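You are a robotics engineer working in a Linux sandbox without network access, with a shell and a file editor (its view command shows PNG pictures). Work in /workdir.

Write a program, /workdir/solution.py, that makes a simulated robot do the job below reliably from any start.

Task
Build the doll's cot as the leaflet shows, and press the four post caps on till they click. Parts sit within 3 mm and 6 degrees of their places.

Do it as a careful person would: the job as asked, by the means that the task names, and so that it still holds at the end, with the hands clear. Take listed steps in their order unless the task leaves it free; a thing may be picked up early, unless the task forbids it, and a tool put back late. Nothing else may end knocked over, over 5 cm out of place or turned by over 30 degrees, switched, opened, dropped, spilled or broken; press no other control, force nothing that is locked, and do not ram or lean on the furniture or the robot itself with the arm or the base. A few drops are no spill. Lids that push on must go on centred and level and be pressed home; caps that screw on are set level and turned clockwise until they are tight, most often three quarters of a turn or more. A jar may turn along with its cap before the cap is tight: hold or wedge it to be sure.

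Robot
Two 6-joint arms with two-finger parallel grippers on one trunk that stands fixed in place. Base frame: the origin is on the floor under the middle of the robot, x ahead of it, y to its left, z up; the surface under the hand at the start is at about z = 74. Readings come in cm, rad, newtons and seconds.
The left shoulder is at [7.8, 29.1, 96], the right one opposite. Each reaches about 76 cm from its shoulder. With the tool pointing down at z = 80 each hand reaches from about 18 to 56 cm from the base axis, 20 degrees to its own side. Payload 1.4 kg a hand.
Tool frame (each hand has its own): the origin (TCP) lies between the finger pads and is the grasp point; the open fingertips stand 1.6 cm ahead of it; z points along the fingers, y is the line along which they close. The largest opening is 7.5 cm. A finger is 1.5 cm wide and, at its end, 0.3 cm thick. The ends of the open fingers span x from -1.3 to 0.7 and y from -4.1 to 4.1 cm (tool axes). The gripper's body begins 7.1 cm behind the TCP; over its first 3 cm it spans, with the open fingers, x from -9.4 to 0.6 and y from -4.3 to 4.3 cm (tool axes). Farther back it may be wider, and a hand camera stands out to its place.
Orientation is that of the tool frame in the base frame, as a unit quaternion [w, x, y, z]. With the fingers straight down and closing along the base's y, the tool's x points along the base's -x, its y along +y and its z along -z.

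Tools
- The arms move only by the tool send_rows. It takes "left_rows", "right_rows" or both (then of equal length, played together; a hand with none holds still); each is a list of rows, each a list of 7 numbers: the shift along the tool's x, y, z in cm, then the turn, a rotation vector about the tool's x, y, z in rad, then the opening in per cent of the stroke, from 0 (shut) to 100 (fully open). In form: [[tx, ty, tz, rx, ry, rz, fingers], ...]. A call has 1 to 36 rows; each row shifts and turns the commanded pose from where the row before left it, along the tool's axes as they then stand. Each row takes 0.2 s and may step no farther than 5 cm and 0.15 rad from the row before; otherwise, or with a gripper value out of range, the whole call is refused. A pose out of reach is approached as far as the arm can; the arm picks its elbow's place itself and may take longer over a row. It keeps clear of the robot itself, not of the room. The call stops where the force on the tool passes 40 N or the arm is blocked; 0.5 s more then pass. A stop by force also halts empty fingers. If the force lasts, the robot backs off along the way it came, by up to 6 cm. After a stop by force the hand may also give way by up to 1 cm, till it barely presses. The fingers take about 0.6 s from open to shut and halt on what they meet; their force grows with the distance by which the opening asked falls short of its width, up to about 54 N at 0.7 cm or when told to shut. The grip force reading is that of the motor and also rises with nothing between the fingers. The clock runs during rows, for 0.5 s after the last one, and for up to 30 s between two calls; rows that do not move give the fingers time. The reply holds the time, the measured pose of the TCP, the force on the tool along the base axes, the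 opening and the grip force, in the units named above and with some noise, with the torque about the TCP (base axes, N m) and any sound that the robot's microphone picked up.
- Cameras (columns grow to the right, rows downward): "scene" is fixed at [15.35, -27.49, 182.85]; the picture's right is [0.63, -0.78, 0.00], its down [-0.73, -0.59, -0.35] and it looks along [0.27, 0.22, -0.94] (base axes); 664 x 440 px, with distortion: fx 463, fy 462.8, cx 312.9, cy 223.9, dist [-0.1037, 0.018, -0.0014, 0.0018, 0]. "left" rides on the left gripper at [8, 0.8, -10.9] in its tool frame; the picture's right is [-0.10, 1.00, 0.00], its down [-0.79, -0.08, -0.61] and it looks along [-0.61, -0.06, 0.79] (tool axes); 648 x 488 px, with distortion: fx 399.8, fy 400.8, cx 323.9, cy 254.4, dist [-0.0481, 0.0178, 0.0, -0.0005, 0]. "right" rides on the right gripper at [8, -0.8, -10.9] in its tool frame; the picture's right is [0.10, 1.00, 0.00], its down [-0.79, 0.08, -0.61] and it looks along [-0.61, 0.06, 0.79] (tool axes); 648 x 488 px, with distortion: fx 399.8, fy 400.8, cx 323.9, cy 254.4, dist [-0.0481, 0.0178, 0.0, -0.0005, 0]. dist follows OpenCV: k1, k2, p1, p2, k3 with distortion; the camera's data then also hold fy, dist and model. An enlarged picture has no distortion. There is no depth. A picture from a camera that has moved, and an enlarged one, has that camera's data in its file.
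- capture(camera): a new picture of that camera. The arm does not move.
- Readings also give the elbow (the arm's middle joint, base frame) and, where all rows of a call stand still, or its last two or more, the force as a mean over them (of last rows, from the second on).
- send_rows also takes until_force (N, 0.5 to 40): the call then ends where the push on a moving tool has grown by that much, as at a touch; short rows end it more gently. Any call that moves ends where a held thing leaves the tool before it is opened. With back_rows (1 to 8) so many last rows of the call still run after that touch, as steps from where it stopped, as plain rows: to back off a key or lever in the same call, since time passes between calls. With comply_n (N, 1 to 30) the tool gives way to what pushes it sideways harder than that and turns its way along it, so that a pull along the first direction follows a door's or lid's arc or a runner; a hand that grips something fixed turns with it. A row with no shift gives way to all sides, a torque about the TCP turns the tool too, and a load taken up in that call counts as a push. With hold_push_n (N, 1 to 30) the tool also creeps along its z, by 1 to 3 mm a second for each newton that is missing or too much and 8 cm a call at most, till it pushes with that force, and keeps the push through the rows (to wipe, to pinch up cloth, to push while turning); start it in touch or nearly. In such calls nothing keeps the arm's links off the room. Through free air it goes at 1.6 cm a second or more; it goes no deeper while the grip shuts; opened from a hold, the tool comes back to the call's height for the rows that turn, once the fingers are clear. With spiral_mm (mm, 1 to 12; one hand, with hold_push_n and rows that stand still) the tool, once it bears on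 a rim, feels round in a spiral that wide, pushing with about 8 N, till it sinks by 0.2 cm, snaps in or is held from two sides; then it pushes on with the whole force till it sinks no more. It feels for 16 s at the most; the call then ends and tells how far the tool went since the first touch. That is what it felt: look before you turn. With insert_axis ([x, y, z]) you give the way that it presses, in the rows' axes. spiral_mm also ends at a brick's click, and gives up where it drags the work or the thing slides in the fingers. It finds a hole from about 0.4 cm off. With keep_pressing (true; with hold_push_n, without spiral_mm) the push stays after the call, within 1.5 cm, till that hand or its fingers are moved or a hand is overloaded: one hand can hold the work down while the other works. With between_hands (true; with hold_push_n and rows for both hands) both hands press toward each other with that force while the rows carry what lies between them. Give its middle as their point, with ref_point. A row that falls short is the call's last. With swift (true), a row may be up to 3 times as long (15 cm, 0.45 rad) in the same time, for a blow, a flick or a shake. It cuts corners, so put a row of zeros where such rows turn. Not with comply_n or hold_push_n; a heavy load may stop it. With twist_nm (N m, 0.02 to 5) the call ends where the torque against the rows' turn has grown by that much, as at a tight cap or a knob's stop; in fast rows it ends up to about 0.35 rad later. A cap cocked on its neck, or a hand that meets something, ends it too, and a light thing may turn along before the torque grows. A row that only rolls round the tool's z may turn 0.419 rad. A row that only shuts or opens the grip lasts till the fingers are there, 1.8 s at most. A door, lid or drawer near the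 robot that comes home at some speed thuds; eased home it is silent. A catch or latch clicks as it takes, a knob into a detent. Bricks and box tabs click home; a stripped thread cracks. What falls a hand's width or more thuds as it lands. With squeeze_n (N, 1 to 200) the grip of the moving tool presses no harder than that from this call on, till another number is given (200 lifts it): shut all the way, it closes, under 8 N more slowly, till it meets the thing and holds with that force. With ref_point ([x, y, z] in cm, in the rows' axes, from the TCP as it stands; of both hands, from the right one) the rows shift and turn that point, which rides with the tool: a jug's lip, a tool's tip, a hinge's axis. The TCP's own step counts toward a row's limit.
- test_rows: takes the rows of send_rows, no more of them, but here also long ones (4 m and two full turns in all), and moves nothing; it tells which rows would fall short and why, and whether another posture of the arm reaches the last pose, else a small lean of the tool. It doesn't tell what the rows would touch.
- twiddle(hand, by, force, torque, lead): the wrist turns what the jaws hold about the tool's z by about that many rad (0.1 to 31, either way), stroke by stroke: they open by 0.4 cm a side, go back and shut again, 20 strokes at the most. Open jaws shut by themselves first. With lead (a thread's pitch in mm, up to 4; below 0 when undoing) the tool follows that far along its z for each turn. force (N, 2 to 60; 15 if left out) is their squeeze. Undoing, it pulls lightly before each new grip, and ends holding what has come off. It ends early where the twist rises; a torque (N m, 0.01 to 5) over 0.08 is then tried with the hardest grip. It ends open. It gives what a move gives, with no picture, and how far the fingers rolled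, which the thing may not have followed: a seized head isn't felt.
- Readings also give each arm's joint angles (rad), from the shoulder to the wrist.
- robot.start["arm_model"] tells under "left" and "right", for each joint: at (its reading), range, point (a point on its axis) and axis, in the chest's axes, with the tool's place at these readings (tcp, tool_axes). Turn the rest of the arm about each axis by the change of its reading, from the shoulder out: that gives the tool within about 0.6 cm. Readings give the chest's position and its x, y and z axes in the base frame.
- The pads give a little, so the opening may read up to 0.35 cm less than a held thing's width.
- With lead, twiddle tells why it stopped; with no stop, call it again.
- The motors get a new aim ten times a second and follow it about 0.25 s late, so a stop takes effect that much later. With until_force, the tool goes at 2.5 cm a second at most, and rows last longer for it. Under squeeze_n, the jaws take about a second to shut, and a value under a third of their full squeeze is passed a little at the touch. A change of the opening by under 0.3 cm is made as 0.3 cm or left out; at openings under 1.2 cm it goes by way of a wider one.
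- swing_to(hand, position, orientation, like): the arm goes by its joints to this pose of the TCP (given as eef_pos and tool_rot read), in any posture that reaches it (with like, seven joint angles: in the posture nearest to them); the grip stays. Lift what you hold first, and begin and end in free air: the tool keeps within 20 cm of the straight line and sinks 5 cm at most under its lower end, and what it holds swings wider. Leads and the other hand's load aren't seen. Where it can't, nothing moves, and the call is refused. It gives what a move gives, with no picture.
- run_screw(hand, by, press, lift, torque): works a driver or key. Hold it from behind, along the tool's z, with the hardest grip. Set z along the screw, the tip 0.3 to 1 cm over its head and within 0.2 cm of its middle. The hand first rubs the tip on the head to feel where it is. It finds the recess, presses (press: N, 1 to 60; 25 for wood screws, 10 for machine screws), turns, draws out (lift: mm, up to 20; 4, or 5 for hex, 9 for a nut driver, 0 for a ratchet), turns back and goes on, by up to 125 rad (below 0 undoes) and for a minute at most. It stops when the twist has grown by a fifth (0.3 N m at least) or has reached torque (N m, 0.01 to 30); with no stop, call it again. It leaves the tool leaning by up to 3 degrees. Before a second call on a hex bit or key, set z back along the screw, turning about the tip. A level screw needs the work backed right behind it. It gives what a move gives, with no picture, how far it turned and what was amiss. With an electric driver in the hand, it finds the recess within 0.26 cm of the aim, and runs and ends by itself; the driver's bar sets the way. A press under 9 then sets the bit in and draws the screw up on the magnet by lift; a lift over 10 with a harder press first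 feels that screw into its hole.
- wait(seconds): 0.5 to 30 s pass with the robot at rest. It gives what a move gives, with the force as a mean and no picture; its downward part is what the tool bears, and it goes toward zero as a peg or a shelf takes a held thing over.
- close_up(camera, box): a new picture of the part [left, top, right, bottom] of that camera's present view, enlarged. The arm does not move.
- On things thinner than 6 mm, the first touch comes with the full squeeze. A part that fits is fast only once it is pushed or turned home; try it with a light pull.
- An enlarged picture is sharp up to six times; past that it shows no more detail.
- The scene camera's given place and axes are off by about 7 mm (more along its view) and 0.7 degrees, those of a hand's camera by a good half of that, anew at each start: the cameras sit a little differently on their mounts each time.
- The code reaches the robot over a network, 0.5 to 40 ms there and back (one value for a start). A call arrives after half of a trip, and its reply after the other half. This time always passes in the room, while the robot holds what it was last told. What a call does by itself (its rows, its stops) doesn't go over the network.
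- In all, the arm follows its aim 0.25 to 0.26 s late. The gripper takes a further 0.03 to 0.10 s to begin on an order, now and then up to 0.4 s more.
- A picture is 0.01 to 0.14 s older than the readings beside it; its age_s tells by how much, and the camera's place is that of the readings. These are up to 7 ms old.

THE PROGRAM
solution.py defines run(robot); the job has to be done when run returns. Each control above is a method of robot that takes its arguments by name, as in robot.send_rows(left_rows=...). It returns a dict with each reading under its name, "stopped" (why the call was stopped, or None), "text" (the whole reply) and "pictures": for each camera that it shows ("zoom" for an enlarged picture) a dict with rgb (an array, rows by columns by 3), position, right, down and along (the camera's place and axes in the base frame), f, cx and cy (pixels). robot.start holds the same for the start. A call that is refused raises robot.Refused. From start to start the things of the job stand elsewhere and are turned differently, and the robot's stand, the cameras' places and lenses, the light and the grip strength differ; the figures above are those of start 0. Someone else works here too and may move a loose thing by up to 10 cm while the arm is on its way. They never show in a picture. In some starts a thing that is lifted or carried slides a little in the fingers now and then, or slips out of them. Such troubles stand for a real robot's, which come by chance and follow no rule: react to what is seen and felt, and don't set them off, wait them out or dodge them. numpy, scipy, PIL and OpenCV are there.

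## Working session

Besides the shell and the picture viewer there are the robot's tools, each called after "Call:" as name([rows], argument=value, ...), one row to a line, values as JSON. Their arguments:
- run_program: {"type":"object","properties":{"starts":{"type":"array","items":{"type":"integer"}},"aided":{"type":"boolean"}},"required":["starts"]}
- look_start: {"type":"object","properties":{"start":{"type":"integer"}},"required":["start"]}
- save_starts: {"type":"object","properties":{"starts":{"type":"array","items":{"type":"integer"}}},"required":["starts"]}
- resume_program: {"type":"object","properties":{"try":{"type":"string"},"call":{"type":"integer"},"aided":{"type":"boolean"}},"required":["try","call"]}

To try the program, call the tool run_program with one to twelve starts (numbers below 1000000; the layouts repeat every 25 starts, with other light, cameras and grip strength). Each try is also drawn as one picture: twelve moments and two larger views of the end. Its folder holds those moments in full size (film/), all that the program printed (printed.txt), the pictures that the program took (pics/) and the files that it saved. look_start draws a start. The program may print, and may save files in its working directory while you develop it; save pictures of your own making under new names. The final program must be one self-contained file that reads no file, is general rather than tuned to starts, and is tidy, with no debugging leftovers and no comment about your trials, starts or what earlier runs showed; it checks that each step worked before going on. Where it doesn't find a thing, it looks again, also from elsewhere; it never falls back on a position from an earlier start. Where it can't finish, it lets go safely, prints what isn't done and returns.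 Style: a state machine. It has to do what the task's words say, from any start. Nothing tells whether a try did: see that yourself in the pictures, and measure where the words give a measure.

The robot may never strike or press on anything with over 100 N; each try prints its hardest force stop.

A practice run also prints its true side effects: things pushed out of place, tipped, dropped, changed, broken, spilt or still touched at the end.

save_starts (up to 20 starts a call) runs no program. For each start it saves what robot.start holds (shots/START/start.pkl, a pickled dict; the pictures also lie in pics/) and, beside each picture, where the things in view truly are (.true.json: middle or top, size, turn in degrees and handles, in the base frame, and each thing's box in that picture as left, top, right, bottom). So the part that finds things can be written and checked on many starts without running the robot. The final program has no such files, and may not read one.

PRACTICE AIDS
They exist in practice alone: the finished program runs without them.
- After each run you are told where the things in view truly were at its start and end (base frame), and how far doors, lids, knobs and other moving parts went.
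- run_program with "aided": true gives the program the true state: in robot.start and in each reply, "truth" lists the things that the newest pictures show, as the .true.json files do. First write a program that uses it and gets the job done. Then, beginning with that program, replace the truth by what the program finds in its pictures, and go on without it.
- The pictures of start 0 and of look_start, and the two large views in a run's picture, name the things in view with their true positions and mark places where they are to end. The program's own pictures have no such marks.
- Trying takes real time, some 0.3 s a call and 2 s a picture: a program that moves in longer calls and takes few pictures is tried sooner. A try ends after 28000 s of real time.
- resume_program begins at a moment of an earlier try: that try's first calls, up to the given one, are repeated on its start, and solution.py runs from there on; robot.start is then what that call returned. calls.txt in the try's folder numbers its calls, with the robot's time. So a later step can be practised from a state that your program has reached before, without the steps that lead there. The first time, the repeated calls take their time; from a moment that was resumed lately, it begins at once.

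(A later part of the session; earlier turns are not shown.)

Call:
run_program(starts=[601,603,606,608,610,612,613,616,617,618,621,623], aided=false)

```text
start 601: the program ran to its end; ended at 1599 s after 1190 calls; force stops 0; side effects: none; picture: runs/037_start601/film.png
truly, at the start (base frame, cm): cot frame middle [49.3, -9.7, 82.0], turned 94.0 degrees; bed slat middle [59.4, -27.3, 74.5], turned 87.0 degrees; bed slat middle [54.2, -37.0, 74.5], turned 171.0 degrees; bed slat middle [48.1, -66.5, 74.5], turned -163.0 degrees; headboard middle [55.1, 16.4, 80.2], turned -105.0 degrees; footboard middle [53.1, 9.1, 78.7], turned -105.0 degrees; cot spindle middle [34.2, 26.7, 80.6], turned -176.0 degrees; cot spindle middle [34.6, 22.2, 80.6], turned -176.0 degrees; cot spindle middle [34.9, 17.8, 80.6], turned -176.0 degrees; cot spindle middle [35.2, 13.3, 80.6], turned -176.0 degrees; cot spindle middle [39.2, 27.1, 80.6], turned -176.0 degrees; cot spindle middle [39.5, 22.6, 80.6], turned -176.0 degrees; cot spindle middle [39.9, 18.1, 80.6], turned -176.0 degrees; cot spindle middle [40.2, 13.6, 80.6], turned -176.0 degrees; top rail middle [34.8, -43.2, 74.7], turned 105.0 degrees; top rail middle [47.4, -44.4, 74.7], turned -94.0 degrees
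truly, at the end (base frame, cm): cot frame middle [43.2, -8.6, 82.0], turned 60.0 degrees; bed slat middle [39.8, -14.4, 78.3], turned 60.0 degrees; bed slat middle [43.2, -8.6, 78.3], turned 60.0 degrees; bed slat middle [46.6, -2.8, 78.3], turned -120.0 degrees; headboard middle [37.3, -18.9, 84.4], turned -120.0 degrees; footboard middle [49.1, 1.7, 82.9], turned -120.0 degrees; cot spindle middle [38.8, -3.4, 83.2], turned -7.0 degrees; cot spindle middle [36.5, -7.4, 83.2], turned 79.0 degrees; cot spindle middle [47.6, -13.8, 83.2], turned 173.0 degrees; cot spindle middle [49.9, -9.8, 83.2], turned 105.0 degrees; cot spindle middle [41.1, 0.5, 83.2], turned -7.0 degrees; cot spindle middle [34.2, -11.4, 83.2], turned -165.0 degrees; cot spindle middle [52.2, -5.8, 83.2], turned -98.0 degrees; cot spindle middle [45.3, -17.8, 83.2], turned -166.0 degrees; top rail middle [37.7, -5.4, 88.2], turned -120.0 degrees; top rail middle [48.8, -11.8, 88.2], turned 60.0 degrees
Setback: the footboard does not go in.
The cot is built.

start 603: the program ran to its end; ended at 1974 s after 1244 calls; force stops 0; side effects: none; picture: runs/037_start603/film.png
truly, at the start (base frame, cm): cot frame middle [60.9, -23.1, 82.0], turned 104.0 degrees; bed slat middle [35.0, -43.6, 74.5], turned -167.0 degrees; bed slat middle [60.0, -68.0, 74.5], turned -100.0 degrees; bed slat middle [63.4, -49.9, 74.5], turned 84.0 degrees; headboard middle [57.6, 9.1, 80.2], turned -125.0 degrees; footboard middle [53.3, 2.9, 78.7], turned -125.0 degrees; cot spindle middle [34.9, 5.1, 80.6], turned -169.0 degrees; cot spindle middle [35.7, 0.6, 80.6], turned -169.0 degrees; cot spindle middle [36.6, -3.8, 80.6], turned -169.0 degrees; cot spindle middle [37.4, -8.2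, 80.6], turned -169.0 degrees; cot spindle middle [39.8, 6.0, 80.6], turned -169.0 degrees; cot spindle middle [40.6, 1.6, 80.6], turned -169.0 degrees; cot spindle middle [41.5, -2.9, 80.6], turned -169.0 degrees; cot spindle middle [42.3, -7.3, 80.6], turned -169.0 degrees; top rail middle [41.5, -55.0, 74.7], turned -90.0 degrees; top rail middle [49.4, -57.6, 74.7], turned -86.0 degrees
truly, at the end (base frame, cm): cot frame middle [46.7, -26.1, 82.0], turned 46.0 degrees; bed slat middle [46.7, -26.2, 78.3], turned -134.0 degrees; bed slat middle [41.9, -31.0, 78.3], turned -134.0 degrees; bed slat middle [51.4, -21.3, 78.3], turned 46.0 degrees; headboard middle [54.9, -17.5, 84.4], turned -134.0 degrees; footboard middle [38.5, -34.7, 82.9], turned 46.0 degrees; cot spindle middle [56.0, -25.6, 83.2], turned 93.0 degrees; cot spindle middle [46.5, -35.5, 83.2], turned 70.0 degrees; cot spindle middle [40.4, -23.3, 83.2], turned 69.0 degrees; cot spindle middle [37.2, -26.6, 83.2], turned 113.0 degrees; cot spindle middle [46.8, -16.7, 83.2], turned -179.0 degrees; cot spindle middle [52.8, -28.9, 83.2], turned 70.0 degrees; cot spindle middle [49.7, -32.2, 83.2], turned 91.0 degrees; cot spindle middle [43.6, -20.0, 83.2], turned -156.0 degrees; top rail middle [41.2, -54.8, 75.1], turned -89.0 degrees; top rail middle [51.2, -30.6, 88.2], turned 46.0 degrees
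Setback: the right arm stopped in row 6 (right hand): the held thing left the tool; the commanded pose is now the measured one.
Setback: the top rail is gone.
Setback: the top rail is gone.
Setback: the top rail is gone.
Setback: the top rail is gone.
Setback: the top rail is gone.
Setback: the top rail is gone.
Setback: the top rail is gone.
Setback: there is no way to go on.
Setback: the top rail is gone.
Not done: 1 top rail, 4 post cap

start 606: the program ran to its end; ended at 1419 s after 941 calls; force stops 0; side effects: none; picture: runs/037_start606/film.png
truly, at the start (base frame, cm): cot frame middle [42.1, -14.1, 82.0], turned 91.0 degrees; bed slat middle [44.9, -39.0, 74.5], turned -160.0 degrees; bed slat middle [59.3, -48.8, 74.5], turned -53.0 degrees; bed slat middle [43.6, -59.9, 74.5], turned -106.0 degrees; headboard middle [44.0, 11.2, 80.2], turned -102.0 degrees; footboard middle [42.4, 3.7, 78.7], turned -102.0 degrees; cot spindle middle [26.0, 20.0, 80.6], turned 174.0 degrees; cot spindle middle [25.5, 15.5, 80.6], turned 174.0 degrees; cot spindle middle [25.1, 11.1, 80.6], turned 174.0 degrees; cot spindle middle [24.6, 6.6, 80.6], turned 174.0 degrees; cot spindle middle [30.9, 19.5, 80.6], turned 174.0 degrees; cot spindle middle [30.5, 15.0, 80.6], turned 174.0 degrees; cot spindle middle [30.0, 10.6, 80.6], turned 174.0 degrees; cot spindle middle [29.6, 6.1, 80.6], turned 174.0 degrees; top rail middle [27.3, -42.2, 74.7], turned -95.0 degrees; top rail middle [32.2, -49.4, 74.7], turned -90.0 degrees
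truly, at the end (base frame, cm): cot frame middle [42.1, -14.0, 82.0], turned 91.0 degrees; bed slat middle [42.0, -14.0, 78.3], turned -89.0 degrees; bed slat middle [42.3, -20.9, 78.3], turned -89.0 degrees; headboard middle [41.8, -2.2, 84.4], turned -89.0 degrees; footboard middle [42.4, -25.9, 82.9], turned -88.0 degrees; cot spindle middle [48.5, -16.2, 83.2], turned 113.0 degrees; cot spindle middle [48.3, -7.0, 83.2], turned 91.0 degrees; cot spindle middle [35.6, -11.9, 83.2], turned -179.0 degrees; cot spindle middle [35.8, -21.1, 83.2], turned 136.0 degrees; cot spindle middle [35.5, -7.3, 83.2], turned 114.0 degrees; cot spindle middle [48.7, -20.8, 83.2], turned 91.0 degrees; cot spindle middle [48.4, -11.6, 83.2], turned 91.0 degrees; cot spindle middle [35.7, -16.5, 83.2], turned 159.0 degrees; top rail middle [35.7, -14.2, 88.2], turned 92.0 degrees; top rail middle [48.4, -13.9, 88.2], turned 91.0 degrees; post cap middle [35.4, -2.3, 90.1], turned -167.0 degrees
The cot is built.

start 608: the program ran to its end; ended at 1512 s after 1112 calls; force stops 0; side effects: none; picture: runs/037_start608/film.png
truly, at the start (base frame, cm): cot frame middle [42.8, -10.8, 82.0], turned 82.0 degrees; bed slat middle [29.3, -12.5, 74.5], turned 176.0 degrees; bed slat middle [43.7, -43.4, 74.5], turned 116.0 degrees; bed slat middle [42.9, -33.8, 74.5], turned 115.0 degrees; headboard middle [46.1, 21.1, 80.2], turned -103.0 degrees; footboard middle [44.3, 13.7, 78.7], turned -103.0 degrees; cot spindle middle [28.4, 22.7, 80.6], turned -174.0 degrees; cot spindle middle [28.8, 18.2, 80.6], turned -174.0 degrees; cot spindle middle [29.3, 13.8, 80.6], turned -174.0 degrees; cot spindle middle [29.8, 9.3, 80.6], turned -174.0 degrees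; cot spindle middle [33.3, 23.2, 80.6], turned -174.0 degrees; cot spindle middle [33.8, 18.8, 80.6], turned -174.0 degrees; cot spindle middle [34.3, 14.3, 80.6], turned -174.0 degrees; cot spindle middle [34.7, 9.8, 80.6], turned -174.0 degrees; top rail middle [21.9, -47.6, 74.7], turned 68.0 degrees; top rail middle [46.4, -60.0, 74.7], turned 13.0 degrees
truly, at the end (base frame, cm): cot frame middle [42.8, -10.8, 82.0], turned 82.0 degrees; bed slat middle [42.7, -10.8, 78.3], turned 82.0 degrees; bed slat middle [41.7, -17.5, 78.3], turned 82.0 degrees; bed slat middle [43.7, -4.1, 78.3], turned 82.0 degrees; headboard middle [41.0, -22.5, 84.4], turned 82.0 degrees; footboard middle [44.4, 1.0, 82.9], turned -98.0 degrees; cot spindle middle [36.1, -12.1, 83.2], turned -166.0 degrees; cot spindle middle [48.7, -14.0, 83.2], turned 104.0 degrees; cot spindle middle [49.4, -9.4, 83.2], turned 105.0 degrees; cot spindle middle [35.4, -16.7, 83.2], turned -143.0 degrees; cot spindle middle [36.7, -7.6, 83.2], turned 127.0 degrees; cot spindle middle [37.4, -3.0, 83.2], turned 172.0 degrees; cot spindle middle [50.1, -4.9, 83.2], turned 126.0 degrees; cot spindle middle [48.1, -18.5, 83.2], turned 150.0 degrees; top rail middle [36.4, -9.9, 88.2], turned -98.0 degrees; top rail middle [49.1, -11.7, 88.2], turned 82.0 degrees
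The cot is built.

start 610: the program ran to its end; ended at 1572 s after 1068 calls; force stops 0; side effects: none; picture: runs/037_start610/film.png
truly, at the start (base frame, cm): cot frame middle [51.1, -6.7, 82.0], turned 92.0 degrees; bed slat middle [69.8, -8.4, 74.5], turned -1.0 degrees; bed slat middle [58.9, -32.9, 74.5], turned -116.0 degrees; bed slat middle [71.6, -46.2, 74.5], turned 42.0 degrees; headboard middle [60.4, 30.7, 80.2], turned -95.0 degrees; footboard middle [59.7, 23.1, 78.7], turned -95.0 degrees; cot spindle middle [36.2, 34.6, 80.6], turned -162.0 degrees; cot spindle middle [37.6, 30.3, 80.6], turned -162.0 degrees; cot spindle middle [39.0, 26.1, 80.6], turned -162.0 degrees; cot spindle middle [40.4, 21.8, 80.6], turned -162.0 degrees; cot spindle middle [40.9, 36.2, 80.6], turned -162.0 degrees; cot spindle middle [42.3, 31.9, 80.6], turned -162.0 degrees; cot spindle middle [43.7, 27.6, 80.6], turned -162.0 degrees; cot spindle middle [45.1, 23.4, 80.6], turned -162.0 degrees; top rail middle [47.7, -37.6, 74.7], turned 104.0 degrees; top rail middle [39.2, -28.7, 74.7], turned 90.0 degrees
truly, at the end (base frame, cm): cot frame middle [40.8, 1.7, 82.0], turned 91.0 degrees; bed slat middle [40.8, -5.0, 78.3], turned -89.0 degrees; bed slat middle [40.7, 8.6, 78.3], turned -89.0 degrees; bed slat middle [40.7, 1.7, 78.3], turned 91.0 degrees; headboard middle [40.9, -10.1, 84.4], turned -90.0 degrees; footboard middle [40.7, 13.6, 82.9], turned -90.0 degrees; cot spindle middle [34.4, -0.6, 83.2], turned 159.0 degrees; cot spindle middle [47.1, 8.7, 83.2], turned -89.0 degrees; cot spindle middle [34.4, -5.2, 83.2], turned 113.0 degrees; cot spindle middle [47.2, -0.5, 83.2], turned -134.0 degrees; cot spindle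 middle [34.3, 8.6, 83.2], turned -179.0 degrees; cot spindle middle [34.4, 4.0, 83.2], turned -135.0 degrees; cot spindle middle [47.3, -5.1, 83.2], turned -112.0 degrees; cot spindle middle [47.2, 4.1, 83.2], turned -177.0 degrees; top rail middle [47.2, 1.8, 88.2], turned -89.0 degrees; top rail middle [34.4, 1.7, 88.2], turned 91.0 degrees
The cot is built.

start 612: the program ran to its end; ended at 1698 s after 1161 calls; force stops 0; side effects: none; picture: runs/037_start612/film.png
truly, at the start (base frame, cm): cot frame middle [53.4, -3.9, 82.0], turned 90.0 degrees; bed slat middle [63.2, -25.8, 74.5], turned -86.0 degrees; bed slat middle [65.7, -34.4, 74.5], turned -112.0 degrees; bed slat middle [64.3, -46.7, 74.5], turned 21.0 degrees; headboard middle [57.4, 24.3, 80.2], turned -97.0 degrees; footboard middle [56.5, 16.8, 78.7], turned -97.0 degrees; cot spindle middle [40.5, 37.5, 80.6], turned -179.0 degrees; cot spindle middle [40.6, 33.0, 80.6], turned -179.0 degrees; cot spindle middle [40.7, 28.5, 80.6], turned -179.0 degrees; cot spindle middle [40.8, 24.0, 80.6], turned -179.0 degrees; cot spindle middle [45.5, 37.6, 80.6], turned -179.0 degrees; cot spindle middle [45.6, 33.1, 80.6], turned -179.0 degrees; cot spindle middle [45.7, 28.6, 80.6], turned -179.0 degrees; cot spindle middle [45.8, 24.1, 80.6], turned -179.0 degrees; top rail middle [38.4, -37.6, 74.7], turned 71.0 degrees; top rail middle [52.0, -41.8, 74.7], turned 97.0 degrees
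truly, at the end (base frame, cm): cot frame middle [44.1, -1.4, 82.0], turned 89.0 degrees; bed slat middle [44.1, -8.3, 78.3], turned -91.0 degrees; bed slat middle [44.0, -1.4, 78.3], turned -91.0 degrees; bed slat middle [44.3, 5.3, 78.3], turned 89.0 degrees; headboard middle [44.4, 10.4, 84.4], turned -91.0 degrees; footboard middle [43.8, -13.4, 82.9], turned -91.0 degrees; cot spindle middle [50.6, 0.7, 83.2], turned -114.0 degrees; cot spindle middle [50.4, -8.4, 83.2], turned -159.0 degrees; cot spindle middle [37.8, 1.0, 83.2], turned 134.0 degrees; cot spindle middle [50.7, 5.4, 83.2], turned -113.0 degrees; cot spindle middle [37.9, 5.6, 83.2], turned 179.0 degrees; cot spindle middle [50.5, -3.9, 83.2], turned 179.0 degrees; top rail middle [37.7, -1.3, 88.2], turned 89.0 degrees; top rail middle [50.5, -1.5, 88.2], turned -91.0 degrees; post cap middle [38.0, 10.6, 90.1], turned 89.0 degrees; post cap middle [37.5, -13.2, 90.1], turned 80.0 degrees
Setback: the slat does not go in.
Setback: the spindle is out of sight.
The cot is built.

start 613: the program ran to its end; ended at 1474 s after 992 calls; force stops 0; side effects: none; picture: runs/037_start613/film.png
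truly, at the start (base frame, cm): cot frame middle [42.9, -6.6, 82.0], turned -4.0 degrees; bed slat middle [54.8, -36.3, 74.5], turned -100.0 degrees; bed slat middle [33.4, -22.1, 74.5], turned 87.0 degrees; bed slat middle [64.0, -16.6, 74.5], turned -161.0 degrees; headboard middle [63.0, 13.5, 80.2], turned -82.0 degrees; footboard middle [64.2, 6.0, 78.7], turned -82.0 degrees; cot spindle middle [36.4, 24.9, 80.6], turned -168.0 degrees; cot spindle middle [37.3, 20.5, 80.6], turned -168.0 degrees; cot spindle middle [38.2, 16.1, 80.6], turned -168.0 degrees; cot spindle middle [39.1, 11.7, 80.6], turned -168.0 degrees; cot spindle middle [41.3, 25.9, 80.6], turned -168.0 degrees; cot spindle middle [42.2, 21.5, 80.6], turned -168.0 degrees; cot spindle middle [43.1, 17.1, 80.6], turned -168.0 degrees; cot spindle middle [44.0, 12.7, 80.6], turned -168.0 degrees; top rail middle [37.4, -46.3, 74.7], turned -87.0 degrees; top rail middle [43.5, -44.4, 74.7], turned -92.0 degrees
truly, at the end (base frame, cm): cot frame middle [39.5, -13.4, 82.0], turned 74.0 degrees; bed slat middle [37.8, -19.9, 78.3], turned -106.0 degrees; bed slat middle [41.4, -6.8, 78.3], turned 74.0 degrees; bed slat middle [39.6, -13.4, 78.3], turned 74.0 degrees; headboard middle [36.4, -24.8, 84.4], turned -106.0 degrees; footboard middle [42.7, -1.9, 82.9], turned -106.0 degrees; cot spindle middle [35.2, -5.0, 83.2], turned 91.0 degrees; cot spindle middle [45.1, -17.3, 83.2], turned 97.0 degrees; cot spindle middle [47.6, -8.4, 83.2], turned -173.0 degrees; cot spindle middle [46.3, -12.9, 83.2], turned 165.0 degrees; cot spindle middle [31.5, -18.3, 83.2], turned 75.0 degrees; cot spindle middle [32.7, -13.9, 83.2], turned 165.0 degrees; cot spindle middle [34.0, -9.4, 83.2],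 turned 165.0 degrees; cot spindle middle [43.9, -21.7, 83.2], turned 142.0 degrees; top rail middle [33.4, -11.6, 88.2], turned 74.0 degrees; top rail middle [45.7, -15.1, 88.2], turned 75.0 degrees
The cot is built.

start 616: the program ran to its end; ended at 1552 s after 1138 calls; force stops 0; side effects: none; picture: runs/037_start616/film.png
truly, at the start (base frame, cm): cot frame middle [47.9, -11.4, 82.0], turned 180.0 degrees; bed slat middle [58.7, -42.0, 74.5], turned -137.0 degrees; bed slat middle [25.7, -31.5, 74.5], turned -4.0 degrees; bed slat middle [58.6, -54.8, 74.5], turned -90.0 degrees; headboard middle [46.6, 16.6, 80.2], turned -83.0 degrees; footboard middle [47.5, 9.0, 78.7], turned -83.0 degrees; cot spindle middle [31.0, 20.0, 80.6], turned 161.0 degrees; cot spindle middle [29.5, 15.8, 80.6], turned 161.0 degrees; cot spindle middle [28.0, 11.5, 80.6], turned 161.0 degrees; cot spindle middle [26.5, 7.3, 80.6], turned 161.0 degrees; cot spindle middle [35.7, 18.4, 80.6], turned 161.0 degrees; cot spindle middle [34.2, 14.1, 80.6], turned 161.0 degrees; cot spindle middle [32.7, 9.9, 80.6], turned 161.0 degrees; cot spindle middle [31.2, 5.6, 80.6], turned 161.0 degrees; top rail middle [31.0, -50.5, 74.7], turned -89.0 degrees; top rail middle [43.5, -52.2, 74.7], turned -70.0 degrees
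truly, at the end (base frame, cm): cot frame middle [44.3, -11.3, 82.0], turned 165.0 degrees; bed slat middle [37.7, -9.6, 78.3], turned -15.0 degrees; bed slat middle [50.8, -13.1, 78.3], turned -15.0 degrees; bed slat middle [44.3, -11.3, 78.3], turned -15.0 degrees; headboard middle [32.8, -8.1, 84.4], turned 165.0 degrees; footboard middle [55.8, -14.4, 82.9], turned -15.0 degrees; cot spindle middle [39.3, -3.3, 83.2], turned 165.0 degrees; cot spindle middle [52.6, -6.9, 83.2], turned 97.0 degrees; cot spindle middle [40.4, -16.9, 83.2], turned 75.0 degrees; cot spindle middle [44.8, -18.1, 83.2], turned 75.0 degrees; cot spindle middle [43.7, -4.5, 83.2], turned 142.0 degrees; cot spindle middle [48.2, -5.7, 83.2], turned 142.0 degrees; cot spindle middle [49.3, -19.2, 83.2], turned 75.0 degrees; cot spindle middle [36.0, -15.7, 83.2], turned -173.0 degrees; top rail middle [42.7, -17.5, 88.2], turned -15.0 degrees; top rail middle [46.0, -5.1, 88.2], turned -15.0 degrees
The cot is built.

start 617: the program ran to its end; ended at 1234 s after 845 calls; force stops 0; side effects: none; picture: runs/037_start617/film.png
truly, at the start (base frame, cm): cot frame middle [40.0, -22.6, 82.0], turned -91.0 degrees; bed slat middle [55.4, -29.7, 74.5], turned -22.0 degrees; bed slat middle [46.7, -51.8, 74.5], turned -125.0 degrees; bed slat middle [46.1, -69.2, 74.5], turned 67.0 degrees; headboard middle [54.6, 9.8, 80.2], turned -115.0 degrees; footboard middle [51.4, 2.8, 78.7], turned -115.0 degrees; cot spindle middle [30.3, 18.1, 80.6], turned -174.0 degrees; cot spindle middle [30.8, 13.7, 80.6], turned -174.0 degrees; cot spindle middle [31.2, 9.2, 80.6], turned -174.0 degrees; cot spindle middle [31.6, 4.7, 80.6], turned -174.0 degrees; cot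 spindle middle [35.3, 18.6, 80.6], turned -174.0 degrees; cot spindle middle [35.7, 14.2, 80.6], turned -174.0 degrees; cot spindle middle [36.2, 9.7, 80.6], turned -174.0 degrees; cot spindle middle [36.6, 5.2, 80.6], turned -174.0 degrees; top rail middle [25.1, -48.7, 74.7], turned -108.0 degrees; top rail middle [33.9, -57.3, 74.7], turned 88.0 degrees
truly, at the end (base frame, cm): cot frame middle [39.9, -22.6, 82.0], turned -91.0 degrees; bed slat middle [39.7, -29.4, 78.3], turned -91.0 degrees; bed slat middle [39.8, -22.6, 78.3], turned -91.0 degrees; bed slat middle [40.0, -15.8, 78.3], turned 89.0 degrees; headboard middle [40.2, -10.7, 84.4], turned -92.0 degrees; footboard middle [39.6, -34.5, 82.9], turned -91.0 degrees; cot spindle middle [46.2, -25.0, 83.2], turned 111.0 degrees; cot spindle middle [46.4, -15.9, 83.2], turned 84.0 degrees; cot spindle middle [33.3, -29.4, 83.2], turned 21.0 degrees; cot spindle middle [33.5, -20.2, 83.2], turned 88.0 degrees; cot spindle middle [33.6, -15.6, 83.2], turned -136.0 degrees; cot spindle middle [46.3, -20.5, 83.2], turned 111.0 degrees; cot spindle middle [46.1, -29.7, 83.2], turned 86.0 degrees; cot spindle middle [33.4, -24.8, 83.2], turned 21.0 degrees; top rail middle [33.5, -22.5, 88.2], turned 89.0 degrees; top rail middle [46.3, -22.7, 88.2], turned -91.0 degrees
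The cot is built.

start 618: the program ran to its end; ended at 1044 s after 548 calls; force stops 0; side effects: none; picture: runs/037_start618/film.png
truly, at the start (base frame, cm): cot frame middle [59.3, -16.0, 82.0], turned 8.0 degrees; bed slat middle [62.9, -39.0, 74.5], turned -83.0 degrees; bed slat middle [75.4, -48.3, 74.5], turned 120.0 degrees; bed slat middle [64.7, -62.7, 74.5], turned 54.0 degrees; headboard middle [63.2, 12.8, 80.2], turned -58.0 degrees; footboard middle [67.3, 6.4, 78.7], turned -58.0 degrees; cot spindle middle [47.1, 18.0, 80.6], turned 166.0 degrees; cot spindle middle [46.0, 13.7, 80.6], turned 166.0 degrees; cot spindle middle [45.0, 9.3, 80.6], turned 166.0 degrees; cot spindle middle [43.9, 4.9, 80.6], turned 166.0 degrees; cot spindle middle [51.9, 16.9, 80.6], turned 166.0 degrees; cot spindle middle [50.9, 12.5, 80.6], turned 166.0 degrees; cot spindle middle [49.8, 8.1, 80.6], turned 166.0 degrees; cot spindle middle [48.8, 3.7, 80.6], turned 166.0 degrees; top rail middle [42.8, -61.5, 74.7], turned 97.0 degrees; top rail middle [50.6, -40.6, 74.7], turned -84.0 degrees
truly, at the end (base frame, cm): cot frame middle [50.4, -16.7, 82.0], turned 74.0 degrees; bed slat middle [48.5, -23.3, 78.3], turned -106.0 degrees; bed slat middle [50.3, -16.8, 78.3], turned 74.0 degrees; bed slat middle [52.2, -10.2, 78.3], turned 74.0 degrees; headboard middle [66.5, 10.2, 79.9], turned -57.0 degrees; footboard middle [67.5, 6.2, 78.7], turned -57.0 degrees; cot spindle middle [47.1, 18.0, 80.6], turned 166.0 degrees; cot spindle middle [46.0, 13.7, 80.6], turned 166.0 degrees; cot spindle middle [45.0, 9.3, 80.6], turned 166.0 degrees; cot spindle middle [43.9, 4.9, 80.6], turned 166.0 degrees; cot spindle middle [51.9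, 16.9, 80.6], turned 166.0 degrees; cot spindle middle [50.9, 12.5, 80.6], turned 166.0 degrees; cot spindle middle [49.8, 8.1, 80.6], turned 166.0 degrees; cot spindle middle [48.8, 3.7, 80.6], turned 166.0 degrees; top rail middle [42.8, -61.5, 74.7], turned 97.0 degrees; top rail middle [49.8, -53.0, 74.7], turned -75.0 degrees
Setback: the right arm stopped in row 6 (right hand): the held thing left the tool; the commanded pose is now the measured one.
Setback: the hand is held up over the footboard.
Setback: the hand is held up at the footboard.
Setback: the hand is held up at the footboard.
Setback: the hand is held up at the footboard.
Setback: the hand is held up over the footboard.
Setback: the hand is held up at the footboard.
Setback: the hand is held up at the footboard.
Setback: the hand is held up over the footboard.
Setback: the hand is held up over the footboard.
Not done: 2 headboard or footboard, 8 spindle, 2 top rail, 4 post cap

start 621: the program ran to its end; ended at 1624 s after 1039 calls; force stops 0; side effects: none; picture: runs/037_start621/film.png
truly, at the start (base frame, cm): cot frame middle [50.1, -13.6, 82.0], turned -152.0 degrees; bed slat middle [56.8, -64.4, 74.5], turned -76.0 degrees; bed slat middle [49.0, -33.4, 74.5], turned -109.0 degrees; bed slat middle [57.8, -41.4, 74.5], turned -86.0 degrees; headboard middle [67.4, 13.3, 80.2], turned -97.0 degrees; footboard middle [66.5, 5.7, 78.7], turned -97.0 degrees; cot spindle middle [40.0, 17.7, 80.6], turned -160.0 degrees; cot spindle middle [41.5, 13.5, 80.6], turned -160.0 degrees; cot spindle middle [43.0, 9.2, 80.6], turned -160.0 degrees; cot spindle middle [44.5, 5.0, 80.6], turned -160.0 degrees; cot spindle middle [44.7, 19.4, 80.6], turned -160.0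 degrees; cot spindle middle [46.2, 15.1, 80.6], turned -160.0 degrees; cot spindle middle [47.7, 10.9, 80.6], turned -160.0 degrees; cot spindle middle [49.2, 6.7, 80.6], turned -160.0 degrees; top rail middle [69.5, -48.8, 74.7], turned -87.0 degrees; top rail middle [45.8, -58.4, 74.7], turned 85.0 degrees
truly, at the end (base frame, cm): cot frame middle [46.9, -13.3, 82.0], turned -135.0 degrees; bed slat middle [46.8, -13.3, 78.3], turned -135.0 degrees; bed slat middle [51.7, -8.5, 78.3], turned -135.0 degrees; bed slat middle [42.0, -18.1, 78.3], turned -135.0 degrees; headboard middle [55.3, -4.8, 84.4], turned -135.0 degrees; footboard middle [38.5, -21.7, 82.9], turned -135.0 degrees; cot spindle middle [44.0, -7.1, 83.2], turned 135.0 degrees; cot spindle middle [56.3, -12.9, 83.2], turned -157.0 degrees; cot spindle middle [49.8, -19.4, 83.2], turned -180.0 degrees; cot spindle middle [53.0, -16.1, 83.2], turned 134.0 degrees; cot spindle middle [37.4, -13.6, 83.2], turned -179.0 degrees; cot spindle middle [40.7, -10.4, 83.2], turned -134.0 degrees; cot spindle middle [47.2, -3.9, 83.2], turned -112.0 degrees; cot spindle middle [46.5, -22.7, 83.2], turned -135.0 degrees; top rail middle [51.4, -17.8, 88.2], turned 45.0 degrees; top rail middle [42.4, -8.7, 88.2], turned -135.0 degrees
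Setback: the left arm stopped in row 6 (left hand): the held thing left the tool; the commanded pose is now the measured one.
The cot is built.

start 623: the program ran to its end; ended at 1465 s after 1009 calls; force stops 0; side effects: none; picture: runs/037_start623/film.png
truly, at the start (base frame, cm): cot frame middle [47.5, -22.3, 82.0], turned -94.0 degrees; bed slat middle [60.7, -40.8, 74.5], turned -77.0 degrees; bed slat middle [56.1, -50.2, 74.5], turned -77.0 degrees; bed slat middle [60.7, -66.4, 74.5], turned 50.0 degrees; headboard middle [62.4, 8.3, 80.2], turned -112.0 degrees; footboard middle [59.6, 1.2, 78.7], turned -112.0 degrees; cot spindle middle [41.6, 17.6, 80.6], turned -173.0 degrees; cot spindle middle [42.2, 13.2, 80.6], turned -173.0 degrees; cot spindle middle [42.7, 8.7, 80.6], turned -173.0 degrees; cot spindle middle [43.3, 4.2, 80.6], turned -173.0 degrees; cot spindle middle [46.6, 18.3, 80.6], turned -173.0 degrees; cot spindle middle [47.2, 13.8, 80.6], turned -173.0 degrees; cot spindle middle [47.7, 9.3, 80.6], turned -173.0 degrees; cot spindle middle [48.3, 4.9, 80.6], turned -173.0 degrees; top rail middle [44.1, -59.5, 74.7], turned -93.0 degrees; top rail middle [52.1, -70.9, 74.7], turned -90.0 degrees
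truly, at the end (base frame, cm): cot frame middle [47.4, -16.1, 82.0], turned -90.0 degrees; bed slat middle [47.3, -9.3, 78.3], turned -90.0 degrees; bed slat middle [47.4, -23.0, 78.3], turned -90.0 degrees; bed slat middle [47.3, -16.1, 78.3], turned 90.0 degrees; headboard middle [47.4, -28.0, 84.4], turned 90.0 degrees; footboard middle [47.4, -4.2, 82.9], turned -90.0 degrees; cot spindle middle [41.0, -13.8, 83.2], turned 90.0 degrees; cot spindle middle [53.8, -9.2, 83.2], turned 135.0 degrees; cot spindle middle [53.8, -18.4, 83.2], turned 135.0 degrees; cot spindle middle [53.8, -23.0, 83.2], turned 112.0 degrees; cot spindle middle [41.0, -9.2, 83.2], turned 134.0 degrees; cot spindle middle [41.0, -18.4, 83.2], turned 113.0 degrees; cot spindle middle [41.0, -23.0, 83.2], turned 136.0 degrees; cot spindle middle [53.8, -13.8, 83.2], turned 113.0 degrees; top rail middle [41.0, -16.1, 88.2], turned 90.0 degrees; top rail middle [53.8, -16.1, 88.2], turned 90.0 degrees
The cot is built.
```

```bash
cd /workdir; grep -n -i -E "left the tool" runs/037_start603/calls.txt runs/037_start618/calls.txt | head; wc -l runs/037_start603/calls.txt runs/037_start618/calls.txt; ls runs/037_start603/pics | tail -4; ls runs/037_start618/pics | tail -4; cat tools/show.py; cat tools/devwrap.py
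```

```text
 1244 runs/037_start603/calls.txt
  548 runs/037_start618/calls.txt
 1792 total
994_right.json
994_right.png
996_right.json
996_right.png
587_right.json
587_right.png
591_right.json
591_right.png
import sys; sys.path.insert(0,'tools')
from dbg import *
ns=load(); ns['dbg']=lambda *a:None
globals().update({k:v for k,v in ns.items() if not k.startswith('__')})
d=sys.argv[1]; ims=[]
for n in map(int,sys.argv[2:]):
    job,v=restore(ns,d,n)
    im=draw(ns,v.picture,v.scene(job.sight.known()),k=1); cv2.putText(im,str(n),(10,30),0,1,(0,255,255),2); ims.append(im)
while len(ims)%3: ims.append(ims[0]*0)
cv2.imwrite('/tmp/m.png',np.vstack([np.hstack(ims[i:i+3]) for i in range(0,len(ims),3)]))


# ================================================================ development wrapper
import pickle, time, io, base64, traceback, sys
np.set_printoptions(precision=3, suppress=True, linewidth=200)
LOG = open("log.txt", "w")
CALLS = [0]
PICS = [0]
T0 = time.process_time()


def dbg(*a):
    print(f"[{CALLS[0]} p{PICS[0]} {time.process_time() - T0:.0f}s]", *a, file=LOG, flush=True)


class Spy:
    def __init__(s, robot):
        s.robot, s.start, s.Refused, s.truth, s.trace = robot, robot.start, robot.Refused, {}, []

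    def __getattr__(s, name):
        def f(**k):
            CALLS[0] += 1
            r = getattr(s.robot, name)(**k)
            if r.get("pictures"):
                PICS[0] += 1
                s.last_truth = r.get("truth")
            if r.get("stopped"):
                dbg("STOPPED", r["stopped"])
            t = r.get("text", "")
            if r.get("heard"):
                dbg("HEARD", r["heard"])
            if "sound" in t or "short" in t or "click" in t or "thud" in t:
                dbg("TEXT", [l for l in t.split("\n") if any(w in l for w in ("sound", "short", "click", "thud"))])
            return r
        return f


class Pk(pickle.Pickler):
    def persistent_id(s, o):
        if isinstance(o, Spy):
            return "ROBOT"
        if isinstance(o, Picture) and not s.pictures:
            return "NONE"
        if o is NO_FORCE:
            return "NO_FORCE"
        if isinstance(o, Slot):
            return SLOTS.index(o)
        if isinstance(o, (Kind, type)):
            for k, v in globals().items():
                if v is o and k not in ("Rotation", "ConvexHull", "ROBOT"):
                    return k


def dump(job, name, state, pictures=False):
    with open(name, "wb") as f:
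        p = Pk(f); p.pictures = pictures; p.dump((job, state, CALLS[0]))


def undump(data, robot):
    u = pickle.Unpickler(io.BytesIO(data))
    u.persistent_load = lambda k: robot if k == "ROBOT" else None if k == "NONE" else SLOTS[k] if isinstance(k, int) else globals()[k]
    return u.load()


_look = Sight.look
VIEWS = []
def look(self, arm):
    v = _look(self, arm)
    VIEWS.append(dict(pic=PICS[0], call=CALLS[0], hand=v.hand, q=v.q, opening=v.opening, grey=v.picture.grey, x=self.calibration.x.copy(), P=self.calibration.P.copy(), gripped=self.calibration.gripped, readings={k: v for k, v in self.link.readings.items() if k not in ('pictures', 'truth')}, poses=[None if t.root.place is None else t.pose for t in self.kit], truth=self.link.robot.last_truth))
    v.number = PICS[0]
    return v
Sight.look = look

_sf = Sight.sight_frame
def sight_frame(self, view, wide=False):
    f = _sf(self, view, wide)
    dbg("frame in", view.number, view.hand, f and f"{f.count} {f.share:.2f} {f.colour:.2f} {f.support:.2f} x={norm(f.x):.1f}", self.calibration.x[56:59])
    return f
Sight.sight_frame = sight_frame

def truth_error(sight, part):
    """estimated minus true centre of the part, in the frame's axes"""
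    th = sight.link.robot.last_truth or []
    F = [t for t in th if t["name"] == "cot frame"]
    if not F:
        return None
    yaw = math.radians(F[0]["yaw"]); own = yaw_of(sight.frame.pose)
    T = flat(*F[0]["centre"][:2], 74, own + wrap(yaw - own, math.pi))
    mine = apply(inv(sight.frame.pose) @ part.pose, (0, 0, part.kind.height / 2))
    best = min(th, key=lambda t: norm(apply(inv(T), t["centre"]) - mine) + 9 * (t is F[0]))
    return (mine - apply(inv(T), best["centre"])).round(2), best["tilt"]


def fs(f):
    return f and f"n={f.count} {f.share:.2f} {f.colour:.2f} {f.support:.2f} x={norm(f.x):.1f}"
_sh = Sight.sight_held
def sight_held(self, view, part):
    f = _sh(self, view, part)
    dbg("  held in", view.number, fs(f), self.calibration.x[59:], "ERR", truth_error(self, part))
    return f
Sight.sight_held = sight_held
_sl = Sight.sight_loose
def sight_loose(self, view, root, wide=True):
    f = _sl(self, view, root, wide)
    dbg("  loose", root.kind.name, view.number, fs(f))
    return f
Sight.sight_loose = sight_loose


SENDS = []
_send = Arm.send
def send(self, aims, still=0):
    rec = dict(call=CALLS[0], hand=self.hand, who=sys._getframe(1).f_code.co_name, by=sys._getframe(2).f_code.co_name, q0=self.q, aim0=self.aim.copy(), play=self.play.copy(), friction=self.friction.copy(), effort=self.effort is not NO_FORCE, n=len(aims), last=np.reshape(aims, (-1, 6))[-4:])
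    _send(self, aims, still)
    SENDS.append(dict(rec, q1=self.q, aim1=self.aim.copy()))
Arm.send = send


def run(robot):
    spy = Spy(robot)
    if RESUME:
        job, state, CALLS[0] = undump(base64.b64decode(RESUME), spy)
        state = getattr(job, state)
    else:
        job = Job(spy)
        state = job.survey
    try:
        while state:
            p = getattr(job, "errand", None)
            dbg("==", state.__name__, *([p.arm.hand, p.thing.kind.name, p.thing.pose[:2, 3].round(), "to", p.target[:3, 3].round(1), f"pitch {math.acos(min(1, -p.grasp[2, 2])):.2f} at", p.grasp[:3, 3].round(1), f"cost {p.cost:.1f}"] if p and state.__name__ in ("approach", "hand_over", "carry") else []))
            dump(job, f"state_{CALLS[0]:04d}_{state.__name__}.pk", state.__name__)
            if STOP(job, state) or time.time() - W0 > 3300:
                break
            state = job.step(state) if hasattr(job, "step") else state()
    except Exception:
        dbg(traceback.format_exc())
        print("EXC", traceback.format_exc()[-300:])
    dump(job, "state_end.pk", state and state.__name__)
    pickle.dump(VIEWS, open("views.pk", "wb"))
    pickle.dump(SENDS, open("sends.pk", "wb"))
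    dbg("end")
    END(job)


RESUME = None
STOP = lambda job, state: False
END = lambda job: None
W0 = time.time()
```

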